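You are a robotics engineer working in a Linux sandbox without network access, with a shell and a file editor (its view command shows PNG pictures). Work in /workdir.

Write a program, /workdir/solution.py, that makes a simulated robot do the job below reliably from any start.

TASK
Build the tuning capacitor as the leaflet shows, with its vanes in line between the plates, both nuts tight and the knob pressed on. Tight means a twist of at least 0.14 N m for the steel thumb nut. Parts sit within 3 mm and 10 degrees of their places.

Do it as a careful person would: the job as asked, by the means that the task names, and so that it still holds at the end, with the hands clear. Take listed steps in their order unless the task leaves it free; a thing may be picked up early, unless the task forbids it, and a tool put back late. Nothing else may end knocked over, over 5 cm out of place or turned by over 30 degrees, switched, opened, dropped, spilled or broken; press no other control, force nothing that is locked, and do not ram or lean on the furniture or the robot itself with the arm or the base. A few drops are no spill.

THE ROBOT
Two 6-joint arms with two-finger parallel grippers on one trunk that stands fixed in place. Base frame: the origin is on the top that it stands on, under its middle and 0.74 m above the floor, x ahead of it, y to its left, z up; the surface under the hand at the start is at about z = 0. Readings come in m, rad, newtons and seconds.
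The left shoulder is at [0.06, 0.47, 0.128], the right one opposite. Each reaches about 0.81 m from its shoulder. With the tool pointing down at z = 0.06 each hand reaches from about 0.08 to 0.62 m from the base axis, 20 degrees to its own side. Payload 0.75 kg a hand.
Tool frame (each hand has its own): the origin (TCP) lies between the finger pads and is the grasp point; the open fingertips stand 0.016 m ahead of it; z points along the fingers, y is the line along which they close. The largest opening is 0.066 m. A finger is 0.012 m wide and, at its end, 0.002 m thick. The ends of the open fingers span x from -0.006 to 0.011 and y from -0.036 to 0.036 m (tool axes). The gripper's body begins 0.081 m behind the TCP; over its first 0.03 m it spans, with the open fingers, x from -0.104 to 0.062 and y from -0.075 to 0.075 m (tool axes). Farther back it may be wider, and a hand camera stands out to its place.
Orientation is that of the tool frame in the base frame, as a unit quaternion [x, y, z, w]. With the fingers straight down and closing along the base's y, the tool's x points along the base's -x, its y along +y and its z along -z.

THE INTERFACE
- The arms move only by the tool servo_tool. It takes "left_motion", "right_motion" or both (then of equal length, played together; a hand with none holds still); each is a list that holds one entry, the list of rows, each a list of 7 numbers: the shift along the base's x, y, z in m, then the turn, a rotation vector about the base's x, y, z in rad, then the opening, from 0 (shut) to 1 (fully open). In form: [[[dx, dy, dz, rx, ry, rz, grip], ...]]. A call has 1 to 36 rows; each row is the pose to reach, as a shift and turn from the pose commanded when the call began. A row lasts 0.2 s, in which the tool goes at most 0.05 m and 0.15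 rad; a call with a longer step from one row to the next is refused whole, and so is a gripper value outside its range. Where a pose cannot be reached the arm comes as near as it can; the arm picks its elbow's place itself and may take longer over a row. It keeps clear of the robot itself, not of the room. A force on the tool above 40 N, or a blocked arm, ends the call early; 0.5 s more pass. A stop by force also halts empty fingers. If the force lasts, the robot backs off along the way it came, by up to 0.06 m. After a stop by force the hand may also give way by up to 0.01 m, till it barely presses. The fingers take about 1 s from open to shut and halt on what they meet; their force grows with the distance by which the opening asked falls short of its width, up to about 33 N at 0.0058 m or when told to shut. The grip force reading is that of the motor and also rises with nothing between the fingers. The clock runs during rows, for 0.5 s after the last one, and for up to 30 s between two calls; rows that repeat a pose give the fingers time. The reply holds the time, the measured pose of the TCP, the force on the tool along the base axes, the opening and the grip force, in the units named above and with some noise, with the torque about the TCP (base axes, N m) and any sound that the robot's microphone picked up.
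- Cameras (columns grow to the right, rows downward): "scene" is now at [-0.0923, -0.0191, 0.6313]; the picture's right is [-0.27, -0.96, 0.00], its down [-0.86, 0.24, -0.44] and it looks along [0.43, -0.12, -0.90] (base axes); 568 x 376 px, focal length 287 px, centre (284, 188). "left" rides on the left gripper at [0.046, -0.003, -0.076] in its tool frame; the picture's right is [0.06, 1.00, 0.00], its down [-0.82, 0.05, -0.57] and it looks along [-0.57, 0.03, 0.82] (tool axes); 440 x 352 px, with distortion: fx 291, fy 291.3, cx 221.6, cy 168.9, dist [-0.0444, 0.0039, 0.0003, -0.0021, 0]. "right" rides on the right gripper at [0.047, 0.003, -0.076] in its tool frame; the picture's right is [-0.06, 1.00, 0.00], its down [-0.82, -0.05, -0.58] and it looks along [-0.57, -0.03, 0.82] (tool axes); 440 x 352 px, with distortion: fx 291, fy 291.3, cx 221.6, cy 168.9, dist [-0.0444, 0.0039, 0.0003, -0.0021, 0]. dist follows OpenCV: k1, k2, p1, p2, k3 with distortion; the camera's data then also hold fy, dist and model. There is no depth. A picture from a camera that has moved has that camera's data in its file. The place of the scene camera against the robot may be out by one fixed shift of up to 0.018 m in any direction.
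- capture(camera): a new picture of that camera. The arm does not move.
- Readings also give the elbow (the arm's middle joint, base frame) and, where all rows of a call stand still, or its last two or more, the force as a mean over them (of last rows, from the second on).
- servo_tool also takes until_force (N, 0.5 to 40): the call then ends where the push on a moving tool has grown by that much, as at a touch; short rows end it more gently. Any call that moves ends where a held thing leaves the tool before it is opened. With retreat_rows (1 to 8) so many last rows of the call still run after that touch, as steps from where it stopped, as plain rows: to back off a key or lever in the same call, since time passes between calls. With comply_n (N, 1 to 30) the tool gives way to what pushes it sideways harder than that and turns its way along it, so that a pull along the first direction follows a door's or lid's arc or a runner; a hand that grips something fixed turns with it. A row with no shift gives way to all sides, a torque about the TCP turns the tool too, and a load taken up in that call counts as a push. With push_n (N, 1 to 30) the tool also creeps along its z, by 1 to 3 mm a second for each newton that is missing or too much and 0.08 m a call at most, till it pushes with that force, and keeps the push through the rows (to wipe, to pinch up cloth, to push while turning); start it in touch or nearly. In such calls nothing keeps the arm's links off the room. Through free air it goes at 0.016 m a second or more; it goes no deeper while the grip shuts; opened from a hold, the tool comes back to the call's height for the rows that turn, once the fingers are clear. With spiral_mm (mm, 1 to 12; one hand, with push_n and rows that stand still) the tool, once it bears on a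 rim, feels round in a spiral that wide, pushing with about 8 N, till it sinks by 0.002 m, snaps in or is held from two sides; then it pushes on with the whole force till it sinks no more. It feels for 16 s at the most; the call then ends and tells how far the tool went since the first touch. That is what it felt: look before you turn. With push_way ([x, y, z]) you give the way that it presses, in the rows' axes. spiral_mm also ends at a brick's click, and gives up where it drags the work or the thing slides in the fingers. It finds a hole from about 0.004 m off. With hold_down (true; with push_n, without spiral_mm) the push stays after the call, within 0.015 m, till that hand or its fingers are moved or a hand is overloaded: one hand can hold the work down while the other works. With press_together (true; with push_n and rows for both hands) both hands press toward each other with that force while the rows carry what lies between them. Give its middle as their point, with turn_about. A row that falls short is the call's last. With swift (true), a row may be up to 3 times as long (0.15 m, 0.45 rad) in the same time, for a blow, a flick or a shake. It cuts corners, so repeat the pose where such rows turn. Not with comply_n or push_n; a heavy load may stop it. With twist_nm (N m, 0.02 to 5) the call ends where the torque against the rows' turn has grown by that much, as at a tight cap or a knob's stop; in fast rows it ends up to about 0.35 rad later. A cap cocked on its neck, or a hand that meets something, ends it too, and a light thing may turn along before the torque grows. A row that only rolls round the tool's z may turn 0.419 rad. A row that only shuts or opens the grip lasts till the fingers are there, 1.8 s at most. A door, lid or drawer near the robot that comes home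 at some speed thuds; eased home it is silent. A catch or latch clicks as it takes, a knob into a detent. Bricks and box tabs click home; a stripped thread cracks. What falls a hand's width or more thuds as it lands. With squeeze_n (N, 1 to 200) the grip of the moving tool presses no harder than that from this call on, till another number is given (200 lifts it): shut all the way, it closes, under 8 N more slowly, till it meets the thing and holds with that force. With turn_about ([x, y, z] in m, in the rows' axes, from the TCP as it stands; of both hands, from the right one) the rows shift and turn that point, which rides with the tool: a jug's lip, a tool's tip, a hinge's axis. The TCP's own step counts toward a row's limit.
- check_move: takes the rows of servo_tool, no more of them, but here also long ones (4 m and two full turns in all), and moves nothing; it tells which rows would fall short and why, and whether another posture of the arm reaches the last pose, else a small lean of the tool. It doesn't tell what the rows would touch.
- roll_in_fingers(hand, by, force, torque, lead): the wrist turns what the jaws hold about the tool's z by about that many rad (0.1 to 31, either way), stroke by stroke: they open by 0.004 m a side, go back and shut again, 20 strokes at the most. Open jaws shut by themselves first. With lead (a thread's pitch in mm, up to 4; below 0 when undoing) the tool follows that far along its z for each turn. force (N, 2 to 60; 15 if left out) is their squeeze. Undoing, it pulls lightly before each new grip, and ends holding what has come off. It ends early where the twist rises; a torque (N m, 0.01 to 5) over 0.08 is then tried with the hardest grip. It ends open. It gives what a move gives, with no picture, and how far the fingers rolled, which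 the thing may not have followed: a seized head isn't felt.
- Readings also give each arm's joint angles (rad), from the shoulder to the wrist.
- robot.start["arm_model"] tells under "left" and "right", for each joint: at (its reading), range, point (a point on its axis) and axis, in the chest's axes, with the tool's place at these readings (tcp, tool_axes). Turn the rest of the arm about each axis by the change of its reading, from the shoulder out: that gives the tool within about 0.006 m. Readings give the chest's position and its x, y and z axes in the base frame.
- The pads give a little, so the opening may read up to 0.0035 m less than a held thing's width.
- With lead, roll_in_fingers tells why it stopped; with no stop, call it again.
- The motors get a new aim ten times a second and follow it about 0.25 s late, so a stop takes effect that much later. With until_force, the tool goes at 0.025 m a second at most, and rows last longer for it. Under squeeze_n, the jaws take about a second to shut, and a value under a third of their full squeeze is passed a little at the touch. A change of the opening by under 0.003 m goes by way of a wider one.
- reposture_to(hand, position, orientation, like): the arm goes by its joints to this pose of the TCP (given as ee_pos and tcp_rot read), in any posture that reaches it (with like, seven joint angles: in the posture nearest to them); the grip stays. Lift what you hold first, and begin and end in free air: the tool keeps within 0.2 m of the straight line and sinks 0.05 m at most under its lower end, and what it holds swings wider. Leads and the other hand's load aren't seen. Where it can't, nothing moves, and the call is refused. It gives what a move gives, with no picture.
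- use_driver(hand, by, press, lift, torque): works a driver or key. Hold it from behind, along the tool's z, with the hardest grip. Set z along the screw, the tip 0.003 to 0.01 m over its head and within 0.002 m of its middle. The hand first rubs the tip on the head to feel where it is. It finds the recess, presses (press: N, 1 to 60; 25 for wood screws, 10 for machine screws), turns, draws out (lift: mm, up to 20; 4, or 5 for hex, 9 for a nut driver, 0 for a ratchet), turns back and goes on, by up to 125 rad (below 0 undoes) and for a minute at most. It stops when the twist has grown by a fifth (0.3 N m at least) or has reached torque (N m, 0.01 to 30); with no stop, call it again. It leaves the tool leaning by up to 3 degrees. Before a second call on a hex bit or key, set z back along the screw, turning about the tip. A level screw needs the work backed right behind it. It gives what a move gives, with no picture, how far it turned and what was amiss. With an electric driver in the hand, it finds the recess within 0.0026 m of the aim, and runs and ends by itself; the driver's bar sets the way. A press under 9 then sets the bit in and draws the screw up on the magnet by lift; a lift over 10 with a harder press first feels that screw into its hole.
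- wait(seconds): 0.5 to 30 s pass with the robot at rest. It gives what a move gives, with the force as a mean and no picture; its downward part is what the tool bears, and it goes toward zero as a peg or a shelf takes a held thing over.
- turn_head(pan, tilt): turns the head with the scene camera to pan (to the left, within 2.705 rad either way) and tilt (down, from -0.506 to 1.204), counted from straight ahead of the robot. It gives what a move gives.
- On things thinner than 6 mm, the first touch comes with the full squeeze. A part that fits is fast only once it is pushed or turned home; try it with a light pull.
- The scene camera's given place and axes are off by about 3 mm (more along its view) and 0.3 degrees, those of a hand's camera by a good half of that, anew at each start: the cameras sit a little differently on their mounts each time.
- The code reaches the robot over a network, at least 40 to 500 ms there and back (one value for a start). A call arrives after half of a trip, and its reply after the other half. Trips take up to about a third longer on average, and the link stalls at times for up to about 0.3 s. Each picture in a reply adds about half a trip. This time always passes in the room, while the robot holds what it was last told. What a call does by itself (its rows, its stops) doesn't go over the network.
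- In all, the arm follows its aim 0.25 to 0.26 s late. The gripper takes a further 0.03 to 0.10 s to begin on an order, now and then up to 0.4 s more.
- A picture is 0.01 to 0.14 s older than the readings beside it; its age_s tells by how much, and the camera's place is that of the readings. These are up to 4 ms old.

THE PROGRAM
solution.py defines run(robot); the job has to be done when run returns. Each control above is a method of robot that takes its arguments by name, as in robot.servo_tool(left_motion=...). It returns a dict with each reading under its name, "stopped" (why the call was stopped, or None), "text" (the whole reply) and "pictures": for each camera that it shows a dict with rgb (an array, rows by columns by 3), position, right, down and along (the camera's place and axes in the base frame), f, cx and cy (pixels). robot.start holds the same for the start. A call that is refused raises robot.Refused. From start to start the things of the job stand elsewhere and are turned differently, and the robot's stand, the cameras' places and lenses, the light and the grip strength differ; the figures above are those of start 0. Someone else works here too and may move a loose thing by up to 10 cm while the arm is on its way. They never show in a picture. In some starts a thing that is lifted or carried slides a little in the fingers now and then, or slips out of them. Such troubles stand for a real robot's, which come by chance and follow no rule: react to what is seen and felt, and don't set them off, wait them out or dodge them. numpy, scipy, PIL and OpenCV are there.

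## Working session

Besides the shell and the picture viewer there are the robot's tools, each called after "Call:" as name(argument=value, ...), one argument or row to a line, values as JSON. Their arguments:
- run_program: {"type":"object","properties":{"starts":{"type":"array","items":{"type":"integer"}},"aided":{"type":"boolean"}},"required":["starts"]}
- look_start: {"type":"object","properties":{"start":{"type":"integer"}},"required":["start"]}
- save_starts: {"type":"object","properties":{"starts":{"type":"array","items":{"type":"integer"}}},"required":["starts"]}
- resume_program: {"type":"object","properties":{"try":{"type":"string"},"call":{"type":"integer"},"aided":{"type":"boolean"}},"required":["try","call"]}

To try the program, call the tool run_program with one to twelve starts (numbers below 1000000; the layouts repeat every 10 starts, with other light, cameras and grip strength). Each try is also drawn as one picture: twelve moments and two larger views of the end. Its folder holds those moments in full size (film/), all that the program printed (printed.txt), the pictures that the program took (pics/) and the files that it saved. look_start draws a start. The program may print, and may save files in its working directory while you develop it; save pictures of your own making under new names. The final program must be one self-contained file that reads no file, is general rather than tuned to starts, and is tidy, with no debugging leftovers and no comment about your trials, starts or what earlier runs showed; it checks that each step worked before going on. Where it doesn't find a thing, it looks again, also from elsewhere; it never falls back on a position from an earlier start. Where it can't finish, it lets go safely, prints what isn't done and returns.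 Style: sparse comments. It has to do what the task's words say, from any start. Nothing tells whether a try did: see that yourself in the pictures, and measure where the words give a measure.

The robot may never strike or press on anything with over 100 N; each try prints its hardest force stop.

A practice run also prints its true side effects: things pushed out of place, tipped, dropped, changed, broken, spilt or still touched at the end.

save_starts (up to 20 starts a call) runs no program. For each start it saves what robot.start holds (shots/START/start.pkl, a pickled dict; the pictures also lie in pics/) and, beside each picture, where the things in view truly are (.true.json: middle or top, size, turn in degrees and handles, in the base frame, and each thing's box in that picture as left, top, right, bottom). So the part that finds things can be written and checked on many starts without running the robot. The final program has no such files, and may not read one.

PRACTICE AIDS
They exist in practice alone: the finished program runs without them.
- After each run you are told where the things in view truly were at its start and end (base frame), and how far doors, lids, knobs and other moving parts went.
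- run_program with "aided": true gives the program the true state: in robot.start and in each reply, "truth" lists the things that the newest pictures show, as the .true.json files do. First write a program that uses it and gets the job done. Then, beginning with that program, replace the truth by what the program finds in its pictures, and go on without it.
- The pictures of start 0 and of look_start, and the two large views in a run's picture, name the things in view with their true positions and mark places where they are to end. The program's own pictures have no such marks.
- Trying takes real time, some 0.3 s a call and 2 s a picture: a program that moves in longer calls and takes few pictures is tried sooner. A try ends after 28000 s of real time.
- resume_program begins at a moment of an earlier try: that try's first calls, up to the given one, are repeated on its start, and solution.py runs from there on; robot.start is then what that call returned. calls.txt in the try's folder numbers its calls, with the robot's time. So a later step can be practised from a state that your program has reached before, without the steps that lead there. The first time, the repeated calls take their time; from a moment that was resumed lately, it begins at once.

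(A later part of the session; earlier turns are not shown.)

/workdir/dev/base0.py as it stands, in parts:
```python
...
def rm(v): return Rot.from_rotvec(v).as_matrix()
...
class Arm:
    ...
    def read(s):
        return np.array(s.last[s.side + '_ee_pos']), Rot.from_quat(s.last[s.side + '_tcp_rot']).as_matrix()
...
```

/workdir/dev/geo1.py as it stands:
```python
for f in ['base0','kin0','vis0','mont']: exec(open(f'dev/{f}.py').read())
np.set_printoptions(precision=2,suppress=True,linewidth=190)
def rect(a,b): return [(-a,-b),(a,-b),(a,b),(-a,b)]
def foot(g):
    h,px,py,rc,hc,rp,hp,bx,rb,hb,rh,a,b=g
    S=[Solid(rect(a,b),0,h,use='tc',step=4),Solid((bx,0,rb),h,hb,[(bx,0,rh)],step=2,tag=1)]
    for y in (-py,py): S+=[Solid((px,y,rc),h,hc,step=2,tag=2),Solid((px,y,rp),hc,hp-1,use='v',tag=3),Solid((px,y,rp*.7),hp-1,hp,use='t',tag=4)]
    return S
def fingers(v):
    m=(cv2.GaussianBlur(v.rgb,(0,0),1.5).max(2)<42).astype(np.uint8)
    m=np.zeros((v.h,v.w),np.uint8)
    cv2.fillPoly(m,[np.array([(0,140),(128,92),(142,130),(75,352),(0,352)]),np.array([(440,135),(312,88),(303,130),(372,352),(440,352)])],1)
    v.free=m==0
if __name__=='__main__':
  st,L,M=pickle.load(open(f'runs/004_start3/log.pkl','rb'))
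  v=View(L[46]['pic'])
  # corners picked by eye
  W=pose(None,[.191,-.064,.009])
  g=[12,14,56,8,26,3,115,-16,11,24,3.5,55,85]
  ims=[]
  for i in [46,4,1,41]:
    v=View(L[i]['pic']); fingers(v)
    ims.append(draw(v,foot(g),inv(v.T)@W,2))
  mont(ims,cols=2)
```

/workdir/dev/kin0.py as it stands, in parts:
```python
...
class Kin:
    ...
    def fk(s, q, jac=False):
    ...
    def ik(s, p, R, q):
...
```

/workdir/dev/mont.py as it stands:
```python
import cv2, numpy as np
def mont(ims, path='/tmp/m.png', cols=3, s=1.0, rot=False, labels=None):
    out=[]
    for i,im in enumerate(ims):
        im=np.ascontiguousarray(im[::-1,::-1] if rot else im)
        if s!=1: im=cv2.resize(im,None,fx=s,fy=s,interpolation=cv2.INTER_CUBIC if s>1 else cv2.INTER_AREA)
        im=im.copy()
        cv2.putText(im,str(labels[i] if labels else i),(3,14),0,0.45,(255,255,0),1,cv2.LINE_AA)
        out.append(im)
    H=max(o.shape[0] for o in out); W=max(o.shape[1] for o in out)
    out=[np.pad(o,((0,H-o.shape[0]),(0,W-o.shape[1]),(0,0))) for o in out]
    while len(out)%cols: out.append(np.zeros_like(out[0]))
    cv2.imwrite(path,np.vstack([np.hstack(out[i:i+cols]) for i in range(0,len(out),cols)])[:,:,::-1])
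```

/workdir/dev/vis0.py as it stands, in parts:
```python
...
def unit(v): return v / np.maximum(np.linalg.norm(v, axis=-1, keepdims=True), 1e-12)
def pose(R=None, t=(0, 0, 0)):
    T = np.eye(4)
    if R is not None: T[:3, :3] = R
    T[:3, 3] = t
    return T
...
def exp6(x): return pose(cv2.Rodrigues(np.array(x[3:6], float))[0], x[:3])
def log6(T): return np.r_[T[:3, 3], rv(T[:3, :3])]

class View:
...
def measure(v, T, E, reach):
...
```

```bash
cd /workdir; cat > dev/an3.py <<'EOF'
import sys; __name__='x'; exec(open('dev/geo1.py').read())
from scipy.optimize import least_squares
np.set_printoptions(precision=1,suppress=True,linewidth=190)
D=pickle.load(open('dev/an2.pkl','rb'))
g,res=pickle.load(open('dev/geo2.pkl','rb'))
W=pose(None,[.191,-.064,.009+.014-g[0]*1e-3])
def grav(K,q):
    p,R,Jm=K.fk(q,True)
    return Jm[2]-np.cross(Jm[3:].T,R[:,2]*.1)[:,2]
for mode in ['off','grav']:
 print(mode)
 for n in [0,1,3,6]:
  ds=[D[n,s] for s in ['right','left']]
  for d in ds:
    K=Kin.__new__(Kin); K.__dict__=d[0]['K']
    for e in d:
        e['k']=K; e['g']=grav(K,e['q']); C=np.linalg.inv(e['H']+np.diag([1e4]*3+[1e2]*3))*1.0+np.diag([.1e-3]*3+[.0005]*3)**2; e['L']=np.linalg.cholesky(np.linalg.inv(C)).T
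  def f(x,raw=False):
    out=[]; F=W@exp6(np.r_[x[36:39],0,0,x[39]])
    for a,d in enumerate(ds):
      y=x[18*a:18*a+18]
      for e in d:
        p,R=e['k'].fk(e['q']+y[:6]+y[6:12]*e['g'])
        Tc=pose(R,p)@exp6(y[12:])@e['X']
        r=log6(inv(e['T'])@inv(Tc)@F)
        if raw: r=np.r_[act(inv(e['T'])@inv(Tc)@F,[.011,0,.114])-[.011,0,.114],r[3:]]
        out.append(r if raw else e['L']@r)
    if raw: return np.array(out)
    s=np.r_[[.04]*6,[.1 if mode=='grav' else 1e-5]*6,[.0015]*3,[.003]*3]
    return np.r_[np.ravel(out),x[:18]/s,x[18:36]/s,x[36:]/[.0005,.0005,.0003,.003]]
  o=least_squares(f,np.zeros(40),loss='soft_l1',x_scale=.01,max_nfev=15)
  r=f(o.x,True); k=len(ds[0])
  print(n,'cost',round(o.cost),len(r)*6,'foot',o.x[36:]*1e3)
  for a,rr in enumerate([r[:k],r[k:]]): print('   ',o.x[18*a:18*a+6]*1e3,o.x[18*a+6:18*a+12]*1e3,o.x[18*a+12:18*a+18]*1e3,'res',np.round(np.median(np.abs(rr),0)*1.48e3,2).tolist())
EOF
python3 dev/an3.py
```

```text
off
0 cost 2481 306 foot [ 2.5  1.7 -0.6 -1.9]
    [ 0.  -0.8 -3.   1.6 -2.9 -0.7] [ 0.  0.  0.  0. -0. -0.] [-0.2 -0.1  0.7 -1.3  0.1 -0.6] res [1.43, 0.14, 0.22, 2.09, 14.68, 1.27]
    [ 3.2 -1.8 -3.   3.9 -2.5  0.8] [ 0.  0.  0.  0.  0. -0.] [-5.6 -6.  -1.3  1.5 -1.5 -0.8] res [0.71, 3.22, 2.53, 67.88, 18.11, 18.33]
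1 cost 2758 324 foot [ 7.6  2.2  1.2 -6.5]
    [ -3.9  -3.2  -9.5  26.2 -10.    7. ] [-0. -0. -0.  0. -0.  0.] [  0.1  -3.8   3.1 -10.    2.7   6.9] res [2.05, 1.28, 0.23, 12.23, 21.98, 1.46]
    [ -4.8  -6.5 -11.6  19.5 -12.4  13.7] [ 0. -0.  0.  0.  0.  0.] [ -0.3   2.8  -0.4   8.2  -7.7 -13.5] res [2.11, 2.51, 0.58, 21.78, 22.95, 51.48]
3 cost 638 318 foot [ 1.2  2.9  0.6 -5.4]
    [-11.2   3.3  -1.8  41.6   0.5   0.7] [ 0. -0.  0.  0.  0.  0.] [-2.5 -0.1  0.4 -8.4  6.8  0.5] res [0.17, 0.29, 0.28, 2.65, 1.45, 0.82]
    [ 11.3  -6.5 -10.1  -4.  -14.2   7.1] [ 0. -0.  0. -0. -0. -0.] [  3.1  -1.    3.4 -13.8  -2.9  -6.6] res [0.16, 0.44, 0.22, 1.31, 0.84, 6.2]
6 cost 1507 318 foot [0.3 1.6 3.7 1.9]
    [ -0.2   3.2  -1.3 -12.8  -1.8   3.2] [ 0. -0.  0. -0. -0.  0.] [ 0.7  0.5 -0.   8.2  0.3  3.2] res [1.46, 0.31, 0.23, 1.23, 16.93, 0.9]
    [  2.1  -4.1  -9.9  -4.7 -11.1   1. ] [ 0.  0.  0. -0. -0. -0.] [-3.7 -1.1  2.4 -5.9 -1.8 -1. ] res [3.74, 0.58, 1.13, 2.66, 43.45, 1.39]
grav
0 cost 2497 306 foot [ 2.5  1.7 -0.5 -1.8]
    [ 0.  -0.8 -2.9  1.5 -2.9 -0.7] [-0.   0.3  0.9  0.  -0.  -0. ] [-0.2 -0.1  0.7 -1.3  0.1 -0.7] res [1.42, 0.12, 0.21, 2.35, 14.79, 1.26]
    [ 3.2 -1.8 -2.9  3.9 -2.5  0.7] [ 0.   0.8  0.9  0.   0.  -0. ] [-5.6 -6.  -1.2  1.5 -1.5 -0.7] res [0.63, 3.13, 2.53, 67.31, 18.4, 18.34]
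1 cost 2659 324 foot [ 7.6  2.2  1.7 -6.9]
    [-4.1 -3.  -9.1 26.6 -9.5  7. ] [-0.   0.6  2.7  0.   0.   0. ] [ 0.  -3.8  2.6 -9.8  3.   6.9] res [1.98, 1.24, 0.23, 11.92, 21.2, 1.53]
    [ -4.9  -6.  -11.1  19.9 -12.8  14.1] [-0.   2.6  3.4  0.   0.   0. ] [  0.2   2.8  -0.2   8.4  -7.8 -13.9] res [2.09, 2.18, 0.54, 19.04, 22.76, 49.48]
3 cost 690 318 foot [ 1.6  3.6  0.9 -5.7]
    [-9.7  3.1 -2.9 39.7 -0.6  1.7] [-0.  -2.6  0.9  0.1  0.1 -0. ] [-2.8 -0.2  0.2 -8.6  7.6  1.5] res [0.41, 0.39, 0.29, 3.81, 3.47, 0.79]
    [  9.1  -5.8  -9.7  -5.8 -14.5   8.1] [ 0.   2.1  2.9 -0.1 -0.   0. ] [  3.6  -2.4   3.3 -13.7  -2.3  -7.8] res [0.14, 0.63, 0.23, 1.13, 2.13, 0.78]
6 cost 761 318 foot [3.  3.1 5.  2. ]
    [  2.9   3.5  -3.9 -22.8  -5.5   5.9] [ 0.  -0.3  1.2 -0.1 -0.1 -0. ] [ 0.6  0.7  0.1 12.7 -0.9  5.7] res [0.3, 0.34, 0.28, 1.67, 4.38, 1.47]
    [  3.8  -3.5 -14.  -13.9 -16.3   2.1] [ 0.   1.6  4.2 -0.1 -0.  -0. ] [ -0.   -2.3   2.5 -13.6   3.4  -1.9] res [1.32, 0.26, 0.42, 2.9, 14.65, 0.63]
```

```bash
cd /workdir; python3 - <<'EOF'
s=open('dev/an3.py').read()
s=s.replace("o=least_squares(f,np.zeros(40),loss='soft_l1',x_scale=.01,max_nfev=15)","""x=np.zeros(40)
  for it in range(7):
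    r0=f(x); Jm=np.stack([(f(x+d)-r0)/1e-5 for d in 1e-5*np.eye(40)],1)
    w=np.ones(len(r0))
    if it>1: w[:-40]=1/(1+(r0[:-40]/2.5)**2)
    x=x-np.linalg.solve((Jm.T*w)@Jm,Jm.T@(w*r0))
  class o: pass
  o.x=x; o.cost=(w*r0**2).sum()""")
open('dev/an3.py','w').write(s)
EOF
python3 dev/an3.py
```

```text
off
0 cost 272 306 foot [ 2.4 -1.5  0.4 -6.8]
    [-10.4  -6.    6.4  11.1  -4.1  -9.6] [ 0. -0. -0. -0.  0. -0.] [ 0.3  0.  -1.4 -0.7  0.8 -0.1] res [0.12, 0.13, 0.16, 0.56, 0.7, 0.42]
    [  2.7 -14.9   5.3  32.8 -38.5   6.1] [ 0. -0.  0. -0.  0.  0.] [ 1.1 -1.8  5.9 -1.5 -0.  -0. ] res [0.16, 0.22, 0.16, 0.6, 0.85, 0.37]
1 cost 282 324 foot [ 3.2  0.8  0.4 -4.6]
    [-16.   -7.4   4.6  47.6 -11.8  -3.7] [ 0. -0.  0. -0.  0.  0.] [ 0.6 -0.3  0.6 -1.3 -0.7 -0. ] res [0.08, 0.17, 0.12, 0.6, 0.5, 0.34]
    [ -9.8 -17.3   4.8  45.3 -32.3  57.2] [ 0. -0.  0. -0. -0. -0.] [ 1.6  0.8  2.3  2.6 -2.6 -0.3] res [0.17, 0.19, 0.24, 0.73, 0.56, 0.42]
3 cost 215 318 foot [ 1.7 -0.2  0.3 -9.3]
    [-26.5  -4.4   1.3  54.9   7.  -12.6] [ 0. -0. -0. -0.  0.  0.] [-0.7  1.   3.1  0.1 -3.2 -0.1] res [0.11, 0.15, 0.16, 0.59, 0.58, 0.4]
    [ 15.8  -1.6   1.4 -11.1 -35.5  19. ] [ 0. -0.  0. -0.  0.  0.] [ 1.9 -0.3 -2.2 -5.8  0.3 -0.1] res [0.14, 0.16, 0.15, 0.71, 0.76, 0.45]
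6 cost 312 318 foot [ 1.5 -0.  -0.2 -7.4]
    [  6.1   5.   11.9 -24.7 -14.6  25.2] [ 0. -0.  0.  0.  0. -0.] [ 0.9  0.1 -0.2  4.2 -2.   0.1] res [0.15, 0.15, 0.24, 0.99, 1.16, 0.9]
    [ 23.3   3.3  -6.6 -36.7 -35.9  15.4] [ 0. -0. -0. -0. -0.  0.] [ 0.4 -0.   1.2 -0.8  2.1 -0.1] res [0.14, 0.13, 0.16, 0.99, 0.56, 0.51]
grav
0 cost 225 306 foot [ 1.3 -1.2  0.3 -4.9]
    [ -7.6 -10.4   6.   10.9  -5.2  -8.8] [  0.  -10.1  -6.  -32.2 -10.4  -0.1] [ 0.3  0.1 -1.6 -0.7  1.  -0. ] res [0.11, 0.11, 0.15, 0.84, 0.72, 0.41]
    [  4.9 -34.9  14.6  31.7 -40.5  10.3] [   0.   -31.5   12.6 -188.8  -73.7   -0.1] [ 0.8 -2.1  6.4 -0.   0.5 -0.1] res [0.15, 0.16, 0.14, 0.86, 0.52, 0.35]
1 cost 239 324 foot [ 2.2  0.7  0.4 -3.1]
    [-13.6 -14.2   8.4  47.3 -12.9  -2.8] [  0.  -14.1   5.3 -72.3  -2.6   0.1] [ 0.6 -0.2  0.3 -1.6 -0.6 -0. ] res [0.08, 0.16, 0.14, 0.74, 0.59, 0.36]
    [ -8.4 -32.   36.5  45.5 -32.2  60.3] [   0.   -23.    99.1 -179.3 -173.8    0. ] [ 1.3  0.5  3.2  3.  -1.4 -0.3] res [0.15, 0.15, 0.22, 0.73, 0.42, 0.45]
3 cost 187 318 foot [ 0.9  0.1  0.2 -8.2]
    [-24.5  -6.4   1.   54.9   6.8 -11.7] [  0.   -5.2  -1.5 -21.3 -20.7   0. ] [-0.8  1.   3.1  0.1 -3.1 -0.1] res [0.11, 0.14, 0.15, 0.6, 0.57, 0.35]
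    [ 16.9 -16.2   4.7 -11.  -37.6  21.2] [  0.  -21.7  -6.9 -92.2 -34.7   0.3] [ 1.7 -0.4 -1.8 -5.6  1.2 -0.1] res [0.15, 0.14, 0.14, 0.95, 0.62, 0.49]
6 cost 284 318 foot [ 0.8 -0.1 -0.1 -7.9]
    [  7.9   0.   10.3 -25.2 -17.4  27.6] [  0.   -9.9 -17.3 -28.2 142.8   0. ] [ 0.9  0.2 -1.   3.9 -1.4  0.2] res [0.19, 0.16, 0.24, 1.07, 1.26, 0.91]
    [ 24.5   0.4  -4.3 -36.7 -34.8  16. ] [  0.   -4.7   9.8 -28.4 -49.1   0. ] [ 0.3 -0.1  1.6 -0.7  2.3 -0.1] res [0.13, 0.14, 0.13, 0.93, 0.43, 0.52]
```

```bash
cd /workdir
cat > dev/an4.py <<'EOF'
exec(open('dev/base0.py').read()); exec(open('dev/kin0.py').read())
np.set_printoptions(precision=1,suppress=True,linewidth=190)
for n in [0,6]:
  st,L,M=pickle.load(open(f'runs/004_start{n}/log.pkl','rb'))
  for s in ['right','left']:
    K=Kin(st,s); rows=[]; qp=None; 
    for m in M:
        if m['side']!=s: continue
        q=np.array(m[s+'_joint angles'])[J]
        for it in range(2):
            p,R,Jm=K.fk(q,True); 
            q=q+np.linalg.solve(Jm[:3].T@Jm[:3]/1e-8+np.eye(6)/9e-8,Jm[:3].T@(m[s+'_ee_pos']-p)/1e-8)
        tau=Jm.T@np.r_[m[s+'_wrist_force'],m[s+'_torque']]
        rows.append((q,m['cmd'],tau,Jm))
    # unknown constant offset of the command tally: 6 params
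    def lag(o): return np.array([K.ik(c[0]+o[:3],c[1]@rm(o[3:]),q)-q for q,c,t,Jm in rows])
    tau=np.array([r[2] for r in rows]); Q=np.array([r[0] for r in rows])
    k=np.array([np.polyfit(lag(np.zeros(6))[20:75,j],tau[20:75,j],1)[0] for j in range(6)])
    o=np.zeros(6)
    for it in range(3):
        l=lag(o); G=np.stack([(lag(o+d)-l)/1e-4 for d in 1e-4*np.eye(6)],-1)
        w=1/(tau/k-l).std(0)
        o+=np.linalg.lstsq((G*w[:,None]).reshape(-1,6),((tau/k-l)*w).ravel(),rcond=None)[0]
        l=lag(o); k=1/((tau*l).sum(0)/(tau*tau).sum(0))
    print(n,s,'K',k,'o',o*1e3,'res',(tau/k-l).std(0)*1e3)
    dq=np.diff(Q,axis=0); l=l[1:]
    for j in range(6):
        out=[]
        for lo,hi in [(-9,-.1),(-.1,-.02),(-.02,-.003),(.003,.02),(.02,.1),(.1,9)]:
            a=l[(dq[:,j]>lo)&(dq[:,j]<hi),j]*1e3
            out.append('%6.1f(%3.1f)%-3d'%(np.median(a),a.std(),len(a)) if len(a) else ' '*14)
        print('   ',j,*out)
EOF
python3 dev/an4.py
```

```text
0 right K [-183.5 -248.7 -429.9  547.   633.7  -13.9] o [ -1.4  -1.9   3.7  -9.1 -11.   -0.4] res [ 2.8 15.4  5.5  2.8  5.8  3.9]
    0   -0.9(4.5)3     -2.6(2.9)13    -3.3(2.5)18     2.7(1.3)8      1.7(2.2)19     3.0(2.3)2  
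    1  -30.4(8.2)6    -32.7(3.6)8    -32.4(2.7)6     -0.6(4.3)11     0.0(1.5)4     -5.4(4.7)4  
    2   -8.4(6.9)5    -12.8(3.5)10   -12.4(6.3)15     1.5(5.7)9      6.3(4.3)18     6.7(4.8)5  
    3   -3.1(0.0)1     -3.1(1.6)9     -2.3(3.1)11     0.8(2.0)14     1.4(2.8)9      1.0(0.0)1  
    4  -11.8(1.0)2     -7.1(3.9)20    -6.7(5.1)10     2.5(5.4)11     0.9(5.8)14     0.4(5.0)4  
    5   -3.1(4.5)9     -2.6(3.0)13    -3.0(1.8)12     3.4(3.9)14     4.7(2.4)11     4.3(3.3)8  
0 left K [-225.4 2890.1 -595.4 -157.9  900.7  -15.3] o [-0.8  0.3  8.2 20.5 -8.4 -0.5] res [ 2.5 16.1  8.7  3.2  6.5  3.8]
    0    0.2(0.0)1     -2.4(2.3)9     -2.1(2.6)16     1.7(1.9)14     2.0(1.5)14     2.4(1.2)2  
    1  -28.5(5.0)4    -38.2(2.7)7    -36.0(8.3)8      1.1(4.5)8      0.3(5.1)10    -3.6(3.3)5  
    2  -14.2(6.7)12   -15.7(9.2)10   -14.9(10.2)6      2.6(6.2)4      3.7(9.0)16     4.2(4.7)8  
    3    2.6(0.0)1     -2.5(2.8)11    -2.8(2.6)13     1.6(2.4)10     4.3(2.0)10    -0.5(0.0)1  
    4  -10.5(2.6)5     -8.4(5.0)16    -7.9(5.4)8     -0.5(7.7)9      3.3(5.8)15     0.1(4.0)6  
    5   -2.9(1.6)5     -3.2(1.5)10    -2.9(3.4)16     3.1(3.5)11     3.7(3.1)10     2.0(4.3)5  
6 right K [-172.5 -250.6 -557.2  466.7 1412.6  -16.1] o [-1.  -1.7  1.7 -4.6 -8.5 -0.4] res [ 2.6 15.8  4.9  3.2  4.7  4.2]
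    0   -3.6(2.3)3     -3.0(1.4)12    -3.0(1.4)18     3.2(1.8)11     2.0(2.3)17     3.1(1.2)2  
    1  -35.4(7.6)6    -37.1(3.3)5    -39.7(10.7)9     -1.0(1.5)8     -0.8(2.5)3     -5.1(1.4)4  
    2   -6.3(3.7)5    -10.4(4.9)12   -10.3(1.4)10     4.3(2.9)10     7.0(4.9)18    11.9(3.8)5  
    3   -3.0(0.0)1     -4.1(2.8)9     -2.4(2.4)11     2.3(3.1)21     2.4(2.6)5      3.5(0.0)1  
    4   -6.3(1.1)2     -5.6(3.4)22    -3.9(3.8)10     0.9(2.5)8      2.7(5.3)18     0.6(2.5)4  
    5   -3.8(2.9)9     -4.1(2.3)13    -2.4(2.8)13     3.8(2.7)10     4.4(3.7)13     5.3(2.3)8  
6 left K [-212.6 -440.3 -704.3 -323.8 1207.1  -16.6] o [  0.4   0.6   3.6   1.4 -12.8   1.9] res [ 2.4 19.5  5.   3.2  4.6  4.2]
    0   -4.0(0.0)1     -2.1(1.9)9     -2.0(1.5)16     2.9(2.2)15     1.1(1.5)13     2.2(1.1)3  
    1  -36.7(8.2)4    -45.7(3.1)8    -40.9(3.5)5     -7.7(4.1)5     -4.3(5.5)10    -3.8(4.3)5  
    2   -8.8(5.3)14   -10.0(5.9)9     -6.0(2.3)5      2.9(5.6)7      5.3(4.9)16     7.3(5.1)8  
    3    0.7(0.0)1     -2.6(1.9)10    -1.5(2.1)15     2.7(2.4)6      4.2(2.0)11     0.2(0.0)1  
    4   -8.4(4.6)5     -3.8(3.8)15    -4.5(2.9)9      1.5(3.5)7      2.6(3.2)14     3.2(4.3)7  
    5   -4.5(2.2)5     -5.0(2.8)11    -1.3(2.8)14     0.3(2.9)10     3.3(3.5)10     3.1(1.9)5  
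```

```bash
cd /workdir; cat > dev/an5.py <<'EOF'
exec(open('dev/base0.py').read()); exec(open('dev/kin0.py').read())
np.set_printoptions(precision=1,suppress=True,linewidth=190)
band=np.array([2.7,17,8.5,2.6,4,3.2])*1e-3
for n,s in [(6,'right')]:
    st,L,M=pickle.load(open(f'runs/004_start{n}/log.pkl','rb'))
    K=Kin(st,s); qp=None; i=0
    for m in M:
        if m['side']!=s: continue
        q=np.array(m[s+'_joint angles'])[J]
        for it in range(2):
            p,R,Jm=K.fk(q,True); 
            q=q+np.linalg.solve(Jm[:3].T@Jm[:3]/1e-8+np.eye(6)/9e-8,Jm[:3].T@(m[s+'_ee_pos']-p)/1e-8)
        l=K.ik(*m['cmd'],q)-q
        if qp is not None and i>10 and i<66:
            d=q-qp
            print(i,' '.join('%5d:%5s'%(1e3*d[j],'%.1f'%((l[j]-np.sign(d[j])*band[j])*1e3) if abs(d[j])>.002 else '') for j in range(6)))
        qp=q; i+=1
EOF
python3 dev/an5.py
```

```text
11   -24:  1.8   119:-19.9  -177:  4.4    -1:         57:-19.9  -467:  2.6
12   113:  5.4  -110:-24.5    68:  4.0     6:-15.3    62:-17.7   851:  7.0
13    30:  3.3   -50:-12.5    68:-11.3     0:        -27:  3.7   857:  7.9
14    42: -2.4    -4: -4.3     4:-21.1    -8: -0.1    -5: 11.0   815: -1.6
15    50: -5.9     3: -8.9   -39: -9.8   -11: 12.2    13:  1.9   845: -0.0
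16    24: -8.0    69:-13.5   -33: -1.8    -1:        -24: -5.3   526: -4.8
17   -25: -3.6  -106:-10.7   251: -9.8     7:  0.4  -131:  4.4 -1022: -2.9
18    -5: -3.1     0:          3:-15.1     0:          0:         -6: -1.8
19    -4: -3.1     0:          0:          0:          0:         -4: -1.7
20   -11: -1.5     0:          0:          0:          0:        -10: -1.5
21    -5: -0.7     0:          0:          0:          0:         -6: -0.3
22     9: -1.1    -1:          0:          0:          0:          9: -1.1
23    17:  0.8    -1:          5:-12.7     0:          0:         17:  0.6
24     8: -2.5    -2: -8.0     3:-13.9     0:         -1:          8: -2.5
25    -7: -2.0     0:         -5:-14.5     0:          0:         -6: -1.3
26     0:          0:        -18:-12.9     0:          3:  3.7     0:     
27     0:          0:         -7:-14.4     0:          1:          0:     
28     0:          0:         27:-16.8     0:         -6:  7.9    -1:     
29    -4: -4.9   -18: -9.5    29:-13.0     0:         -5:  5.6    -3: -4.2
30     0:          0:        -36:-13.4     0:         24:  6.5     0:     
31     0:          0:        -15:-13.6     0:         21:  4.4     0:     
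32     0:          0:         -7:-11.2     0:          7:  3.6     0:     
33     0:          0:         23: -9.3     0:        -44:  5.0     0:     
34     0:          0:         33:-12.7     0:        -36:  3.9     0:     
35     0:          0:          2:-10.8     0:         -6:  4.1     0:     
36    -2: -5.1    22: -3.0   -68:-19.1     4:  6.5    77: 13.9   -11: -4.9
37     7:  0.3     0:         22:-13.6     1:        -29:  5.4     4:  1.2
38     5: -5.5   -14: -5.5    44:-14.9    -2:  6.6   -32:  5.7    24: -8.1
39    -5: -4.8     0:         -6:-16.8    15:  5.5    28:  7.8   -34: -6.1
40    29: -1.3   -36: -4.9    48:-16.5   -13:  2.5   -17: 11.7    47: -2.4
41   -86: -2.7     0:         -1:         13:  7.6   -40:  7.9   -96: -6.8
42    57:  3.0     0:          0:        -34: -2.1    27:  8.7    88:  4.0
43    -5: -3.2     0:        -19:-15.2    11:  6.1    10:  5.1    -7: -8.7
44    -7: -2.9    49: -4.4   -90: -9.6    11:  3.3    54:  0.9   -10: -6.5
45     0:        -19:-11.9    47: -7.3   -28:  2.2   -27:  4.3    -2:  2.1
46     9: -4.8     9: -3.6     1:         17:  2.8    -7: 11.9    11: -8.5
47   -10: -3.2     3: -6.1     0:         27:  2.8   -35: 11.1   -24: -1.7
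48    26: -2.9     0:          0:        -22:  2.1     7: 10.3    59: -5.5
49     0:         -9:-10.0     1:        -24: -2.4    15:  8.8    -4:  1.6
50   -28: -3.3     6: -4.9   -10:-14.2    27:  4.9     2:  2.2   -67: -3.2
51    -6: -4.0     0:          0:         12:  3.4    13:  6.6    40: -5.3
52    23: -1.1     0:         38:-17.7   -22:  0.3   -49:  6.5   -21: -2.5
53     5: -2.3    -1:        -42:-22.2    -5:  1.5    50:  9.6    41:  2.5
54   -36: -2.6     0:         23:-27.0     6:  2.0   -32: 15.4   -81: -0.4
55    33: -3.6     0:         14:-21.1   -11:  4.0   -13: 12.8    37:  0.8
56   -65: -2.3     0:         44:-18.0    69:  1.0   -24: 11.9   -42: -4.4
57    82: -0.3    -1:        -49:-23.7   -59:  2.8    43: 12.3    63:  0.7
58    -8: -1.7     0:        -21:-16.5    -1:         27:  7.3    15: -1.0
59   -17: -6.4   -19: -9.9    67:-11.1     8:  6.7   -70:  3.8   -29: -8.3
60    -9: -2.6     0:        -33:-17.5     7:  0.6    36: 10.7     5: -3.4
61    -1:          4: -4.3    -6:-13.1   -14:  0.1    13:  4.3   -45:  0.5
62    22: -1.3     2: -3.1     6:-15.4    25:  0.1   -31:  8.0    49: -1.7
63   -12: -4.5     0:        -34:-13.3    17:  6.8    51:  4.5   -25: -3.8
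64    11: -2.9     0:          6:-13.6   -35:  4.7   -14:  7.5    19: -3.1
65    20: -4.3    19: -4.9   -21:-11.4     4:  1.7    26:  1.3     0:     
```

```bash
cd /workdir; python3 - <<'EOF'
exec(open('dev/base0.py').read()); exec(open('dev/mont.py').read())
st,L,M=pickle.load(open(f'runs/004_start6/log.pkl','rb'))
ims=[]
for i in [39,35,36,38]:
    im=(255*(L[i]['pic']['rgb']/255.)**0.55).astype(np.uint8)
    im=cv2.resize(im,None,fx=2,fy=2,interpolation=cv2.INTER_CUBIC)
    for x in range(0,440,40):
        for y in range(0,352,40): cv2.circle(im,(2*x,2*y),1,(255,0,0),-1)
    ims.append(im); print(L[i]['mov']['right_grip_width'])
mont(ims,cols=2)
EOF
```

```text
0.0659
0.0461
0.0228
0.0
```

View /tmp/m.png

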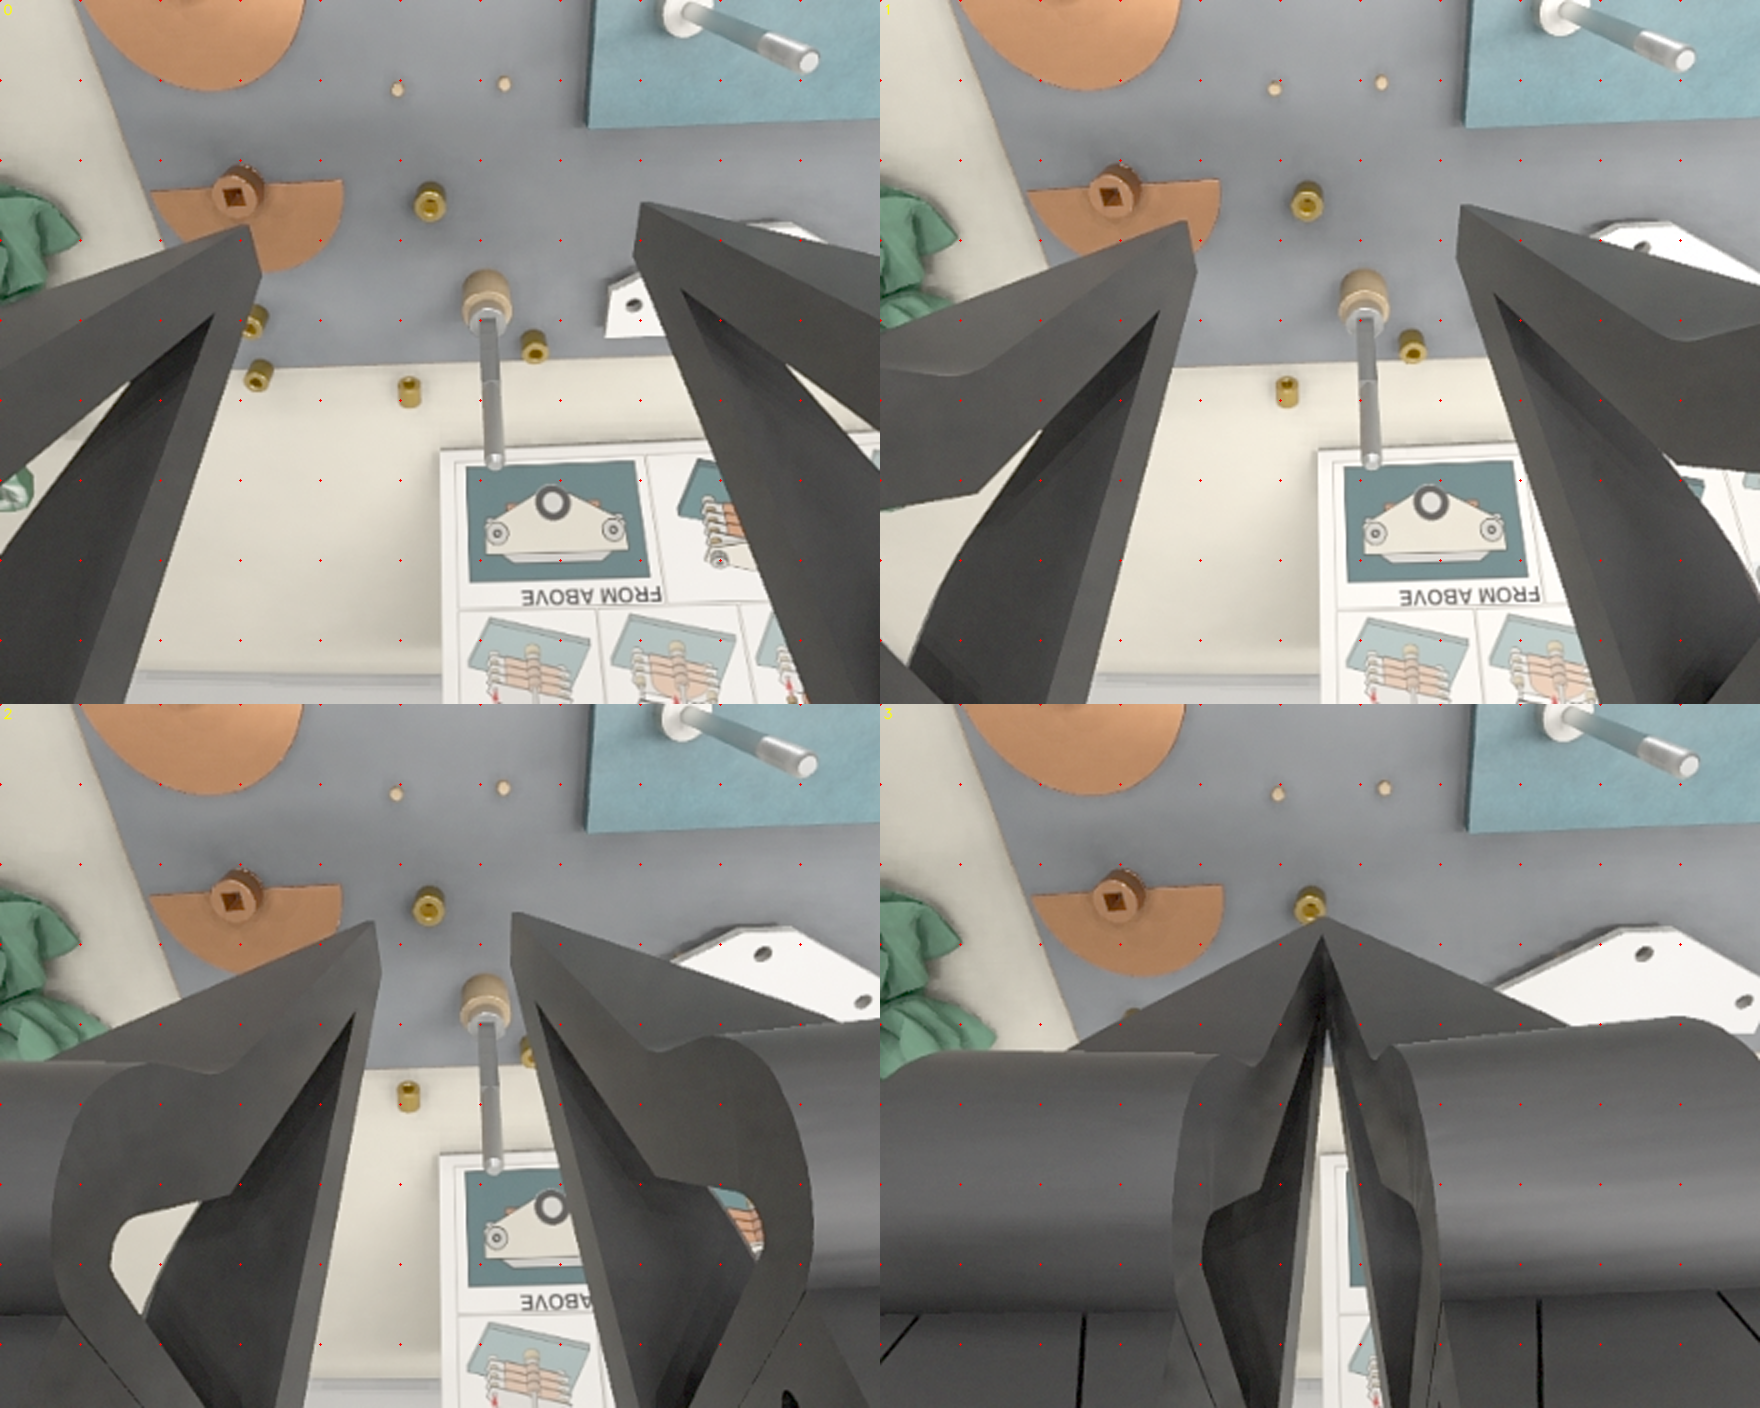

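```bash
cd /workdir; df -h . | tail -1; cat > dev/geo3.py <<'EOF'
import sys; __name__='x'; exec(open('dev/geo1.py').read())
np.set_printoptions(precision=2,suppress=True,linewidth=190)
D=pickle.load(open('dev/an2.pkl','rb'))
X={s:exp6(np.mean([log6(D[n,s][0]['X']) for n in [0,1,3,6]],0)) for s in ['left','right']}
for s in X: print(s,log6(X[s])*1e3)
def wire(g,w):
    A,Dd,A2,B,B2,C=np.reshape(g,(6,3))
    E=[]
    for sg in (1,-1):
        for a,b,n,t0,t1 in [(A,Dd,25,.08,.9),(A2,B,8,.2,.85),(B2,C,30,.05,.9)]:
            t=np.linspace(t0,t1,n)[:,None]
            P=(a+(b-a)*t+[0,w/2,0])*[1,sg,1]*MM
            E.append(np.c_[P,np.tile(unit((b-a)*[1,sg,1]),(n,1)),np.zeros((n,4)),np.ones(n)])
    return np.vstack(E)
# triangulate by hand from two openings
def tri(pts):
    v=View(pickle.load(open('runs/004_start6/log.pkl','rb'))[1][35]['pic']); A=np.zeros((3,3)); b=np.zeros(3)
    for (u,vv),w,sg in pts:
        d=unit(X['right'][:3,:3]@v.ray([(u,vv)])[0])*[1,sg,1]; o=X['right'][:3,3]*[1,sg,1]*1e3-[0,w/2,0]
        Pm=np.eye(3)-np.outer(d,d); A+=Pm; b+=Pm@o
    return np.linalg.solve(A,b)
print('A',tri([((124,112),65.9,-1),((187,108.5),22.8,-1),((321,101),65.9,1),((256,104),22.8,1)]))
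print('B',tri([((131,136),65.9,-1),((190.5,133),22.8,-1),((316.5,128),65.9,1),((255.5,130),22.8,1)]))
print('D',tri([((27,178),22.8,-1),((93,173),0,-1),((344,161),0,1),((420,158),22.8,1)]))
print('bump',tri([((108,184),22.8,-1),((185,180),0,-1),((248,177),0,1),((327,174),22.8,1)]))
print('notch',tri([((116,245),22.8,-1),((188,242),0,-1),((250,240),0,1),((328,237),22.8,1)]))
g=np.array([5,1.5,16, 20,20,-35, 5,0,16, -5,0,16, -5,0,16, -16,3,-45.])
g[3:6]=tri([((27,178),22.8,-1),((93,173),0,-1),((344,161),0,1),((420,158),22.8,1)])
data=[]
for n in [0,1,3,6]:
    st,L,M=pickle.load(open(f'runs/004_start{n}/log.pkl','rb'))
    for s in X:
        ls=[l for l in L if l['side']==s and l['name']=='grip']+[l for l in L if l['side']==s and l['name']=='base'][::3]
        data.append((s,[(View(l['pic']),l['mov'][s+'_grip_width']*1e3) for l in ls if l['mov'][s+'_grip_width']>.01]))
x=np.r_[g,np.zeros(6*8)]; x0=x.copy()
free=[0,1,3,4,6,7,9,10,12,13,15,16]
sig=np.r_[np.full(18,1e-3),np.tile([1.5e-3]*3+[.003]*3,8)]; sig[free]=10
def proj(x,k,v,w): 
    T=inv(exp6(x[18+6*k:24+6*k])@X[data[k][0]]); return T,wire(x[:18],w)
for reach in [14,12,8,6,4,3,2,2,1.5,1.5]:
    H=np.diag(1/sig**2); b=-(x-x0)/sig**2; rs=[]
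    for k,(s,vs) in enumerate(data):
        for v,w in vs:
            T,E=proj(x,k,v,w); at,n,ww=measure(v,T,E,reach); uv=v.px(act(T,E[:,:3])); r=((at-uv)*n).sum(1)
            Jm=np.zeros((len(r),len(x)))
            for j in list(range(18))+list(range(18+6*k,24+6*k)):
                d=np.zeros(len(x)); d[j]=1e-5; T2,E2=proj(x+d,k,v,w); Jm[:,j]=((v.px(act(T2,E2[:,:3]))-uv)*n).sum(1)/1e-5
            u=ww/(1+(r/max(.35,reach/4))**2)/1.0; H+=(Jm.T*u)@Jm; b+=Jm.T@(u*r); rs.append(r[ww>.5])
    x+=np.linalg.solve(H,b); print(reach,np.median(np.abs(np.concatenate(rs))))
print(x[:18].reshape(6,3)); print(x[18:].reshape(8,6)*1e3)
ims=[]
for k,i in [(0,0),(3,1),(5,3),(6,1)]:
    v,w=data[k][1][i]; T,E=proj(x,k,v,w); im=v.rgb.copy()
    for p in v.px(act(T,E[:,:3])): cv2.circle(im,tuple(int(a) for a in np.rint(p)),0,(255,0,255),-1)
    ims.append(im)
mont(ims,cols=4)
EOF
python3 dev/geo3.py
```

```text
/dev/vda        252G  1.6G   80G   2% /
left [  46.34   -2.92  -75.73 -489.51 -461.36 1460.1 ]
right [  46.45    2.91  -75.98 -469.48 -497.67 1574.66]
A [ 7.22  0.45 16.44]
B [-2.78  0.43 17.04]
D [ 19.62  20.75 -37.48]
bump [ 20.06   4.99 -41.03]
notch [ 11.07   5.09 -45.36]
14 3.938095333981114
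12 0.7248045791884139
8 0.21793208895988891
6 0.13867568058328342
4 0.1368335054018829
3 0.13388545328873439
2 0.13032463676489983
2 0.13131807217117641
1.5 0.12594696394645455
1.5 0.12187979847395106
[[  8.2    1.96  16.  ]
 [ 18.92  25.29 -37.48]
 [  4.97  -0.35  16.  ]
 [ -4.99   0.17  16.  ]
 [ -1.6   -0.16  16.  ]
 [-23.8    6.07 -45.  ]]
[[ 0.05 -1.51  2.59 -3.08  0.66 -4.06]
 [-0.45 -0.25 -1.34  2.16  1.26 -2.02]
 [ 0.54  0.66 -0.2  -0.25 -0.83 -2.86]
 [-0.13 -0.82  0.13 -0.05 -0.53  5.05]
 [ 1.13  0.43 -4.09 -3.88  0.98 -0.57]
 [-1.39  0.76  2.64  1.98 -1.57  2.81]
 [-0.12  0.45 -0.06 -2.05  0.78 -3.73]
 [ 0.41 -0.46  0.79  3.43 -0.8   1.3 ]]
```

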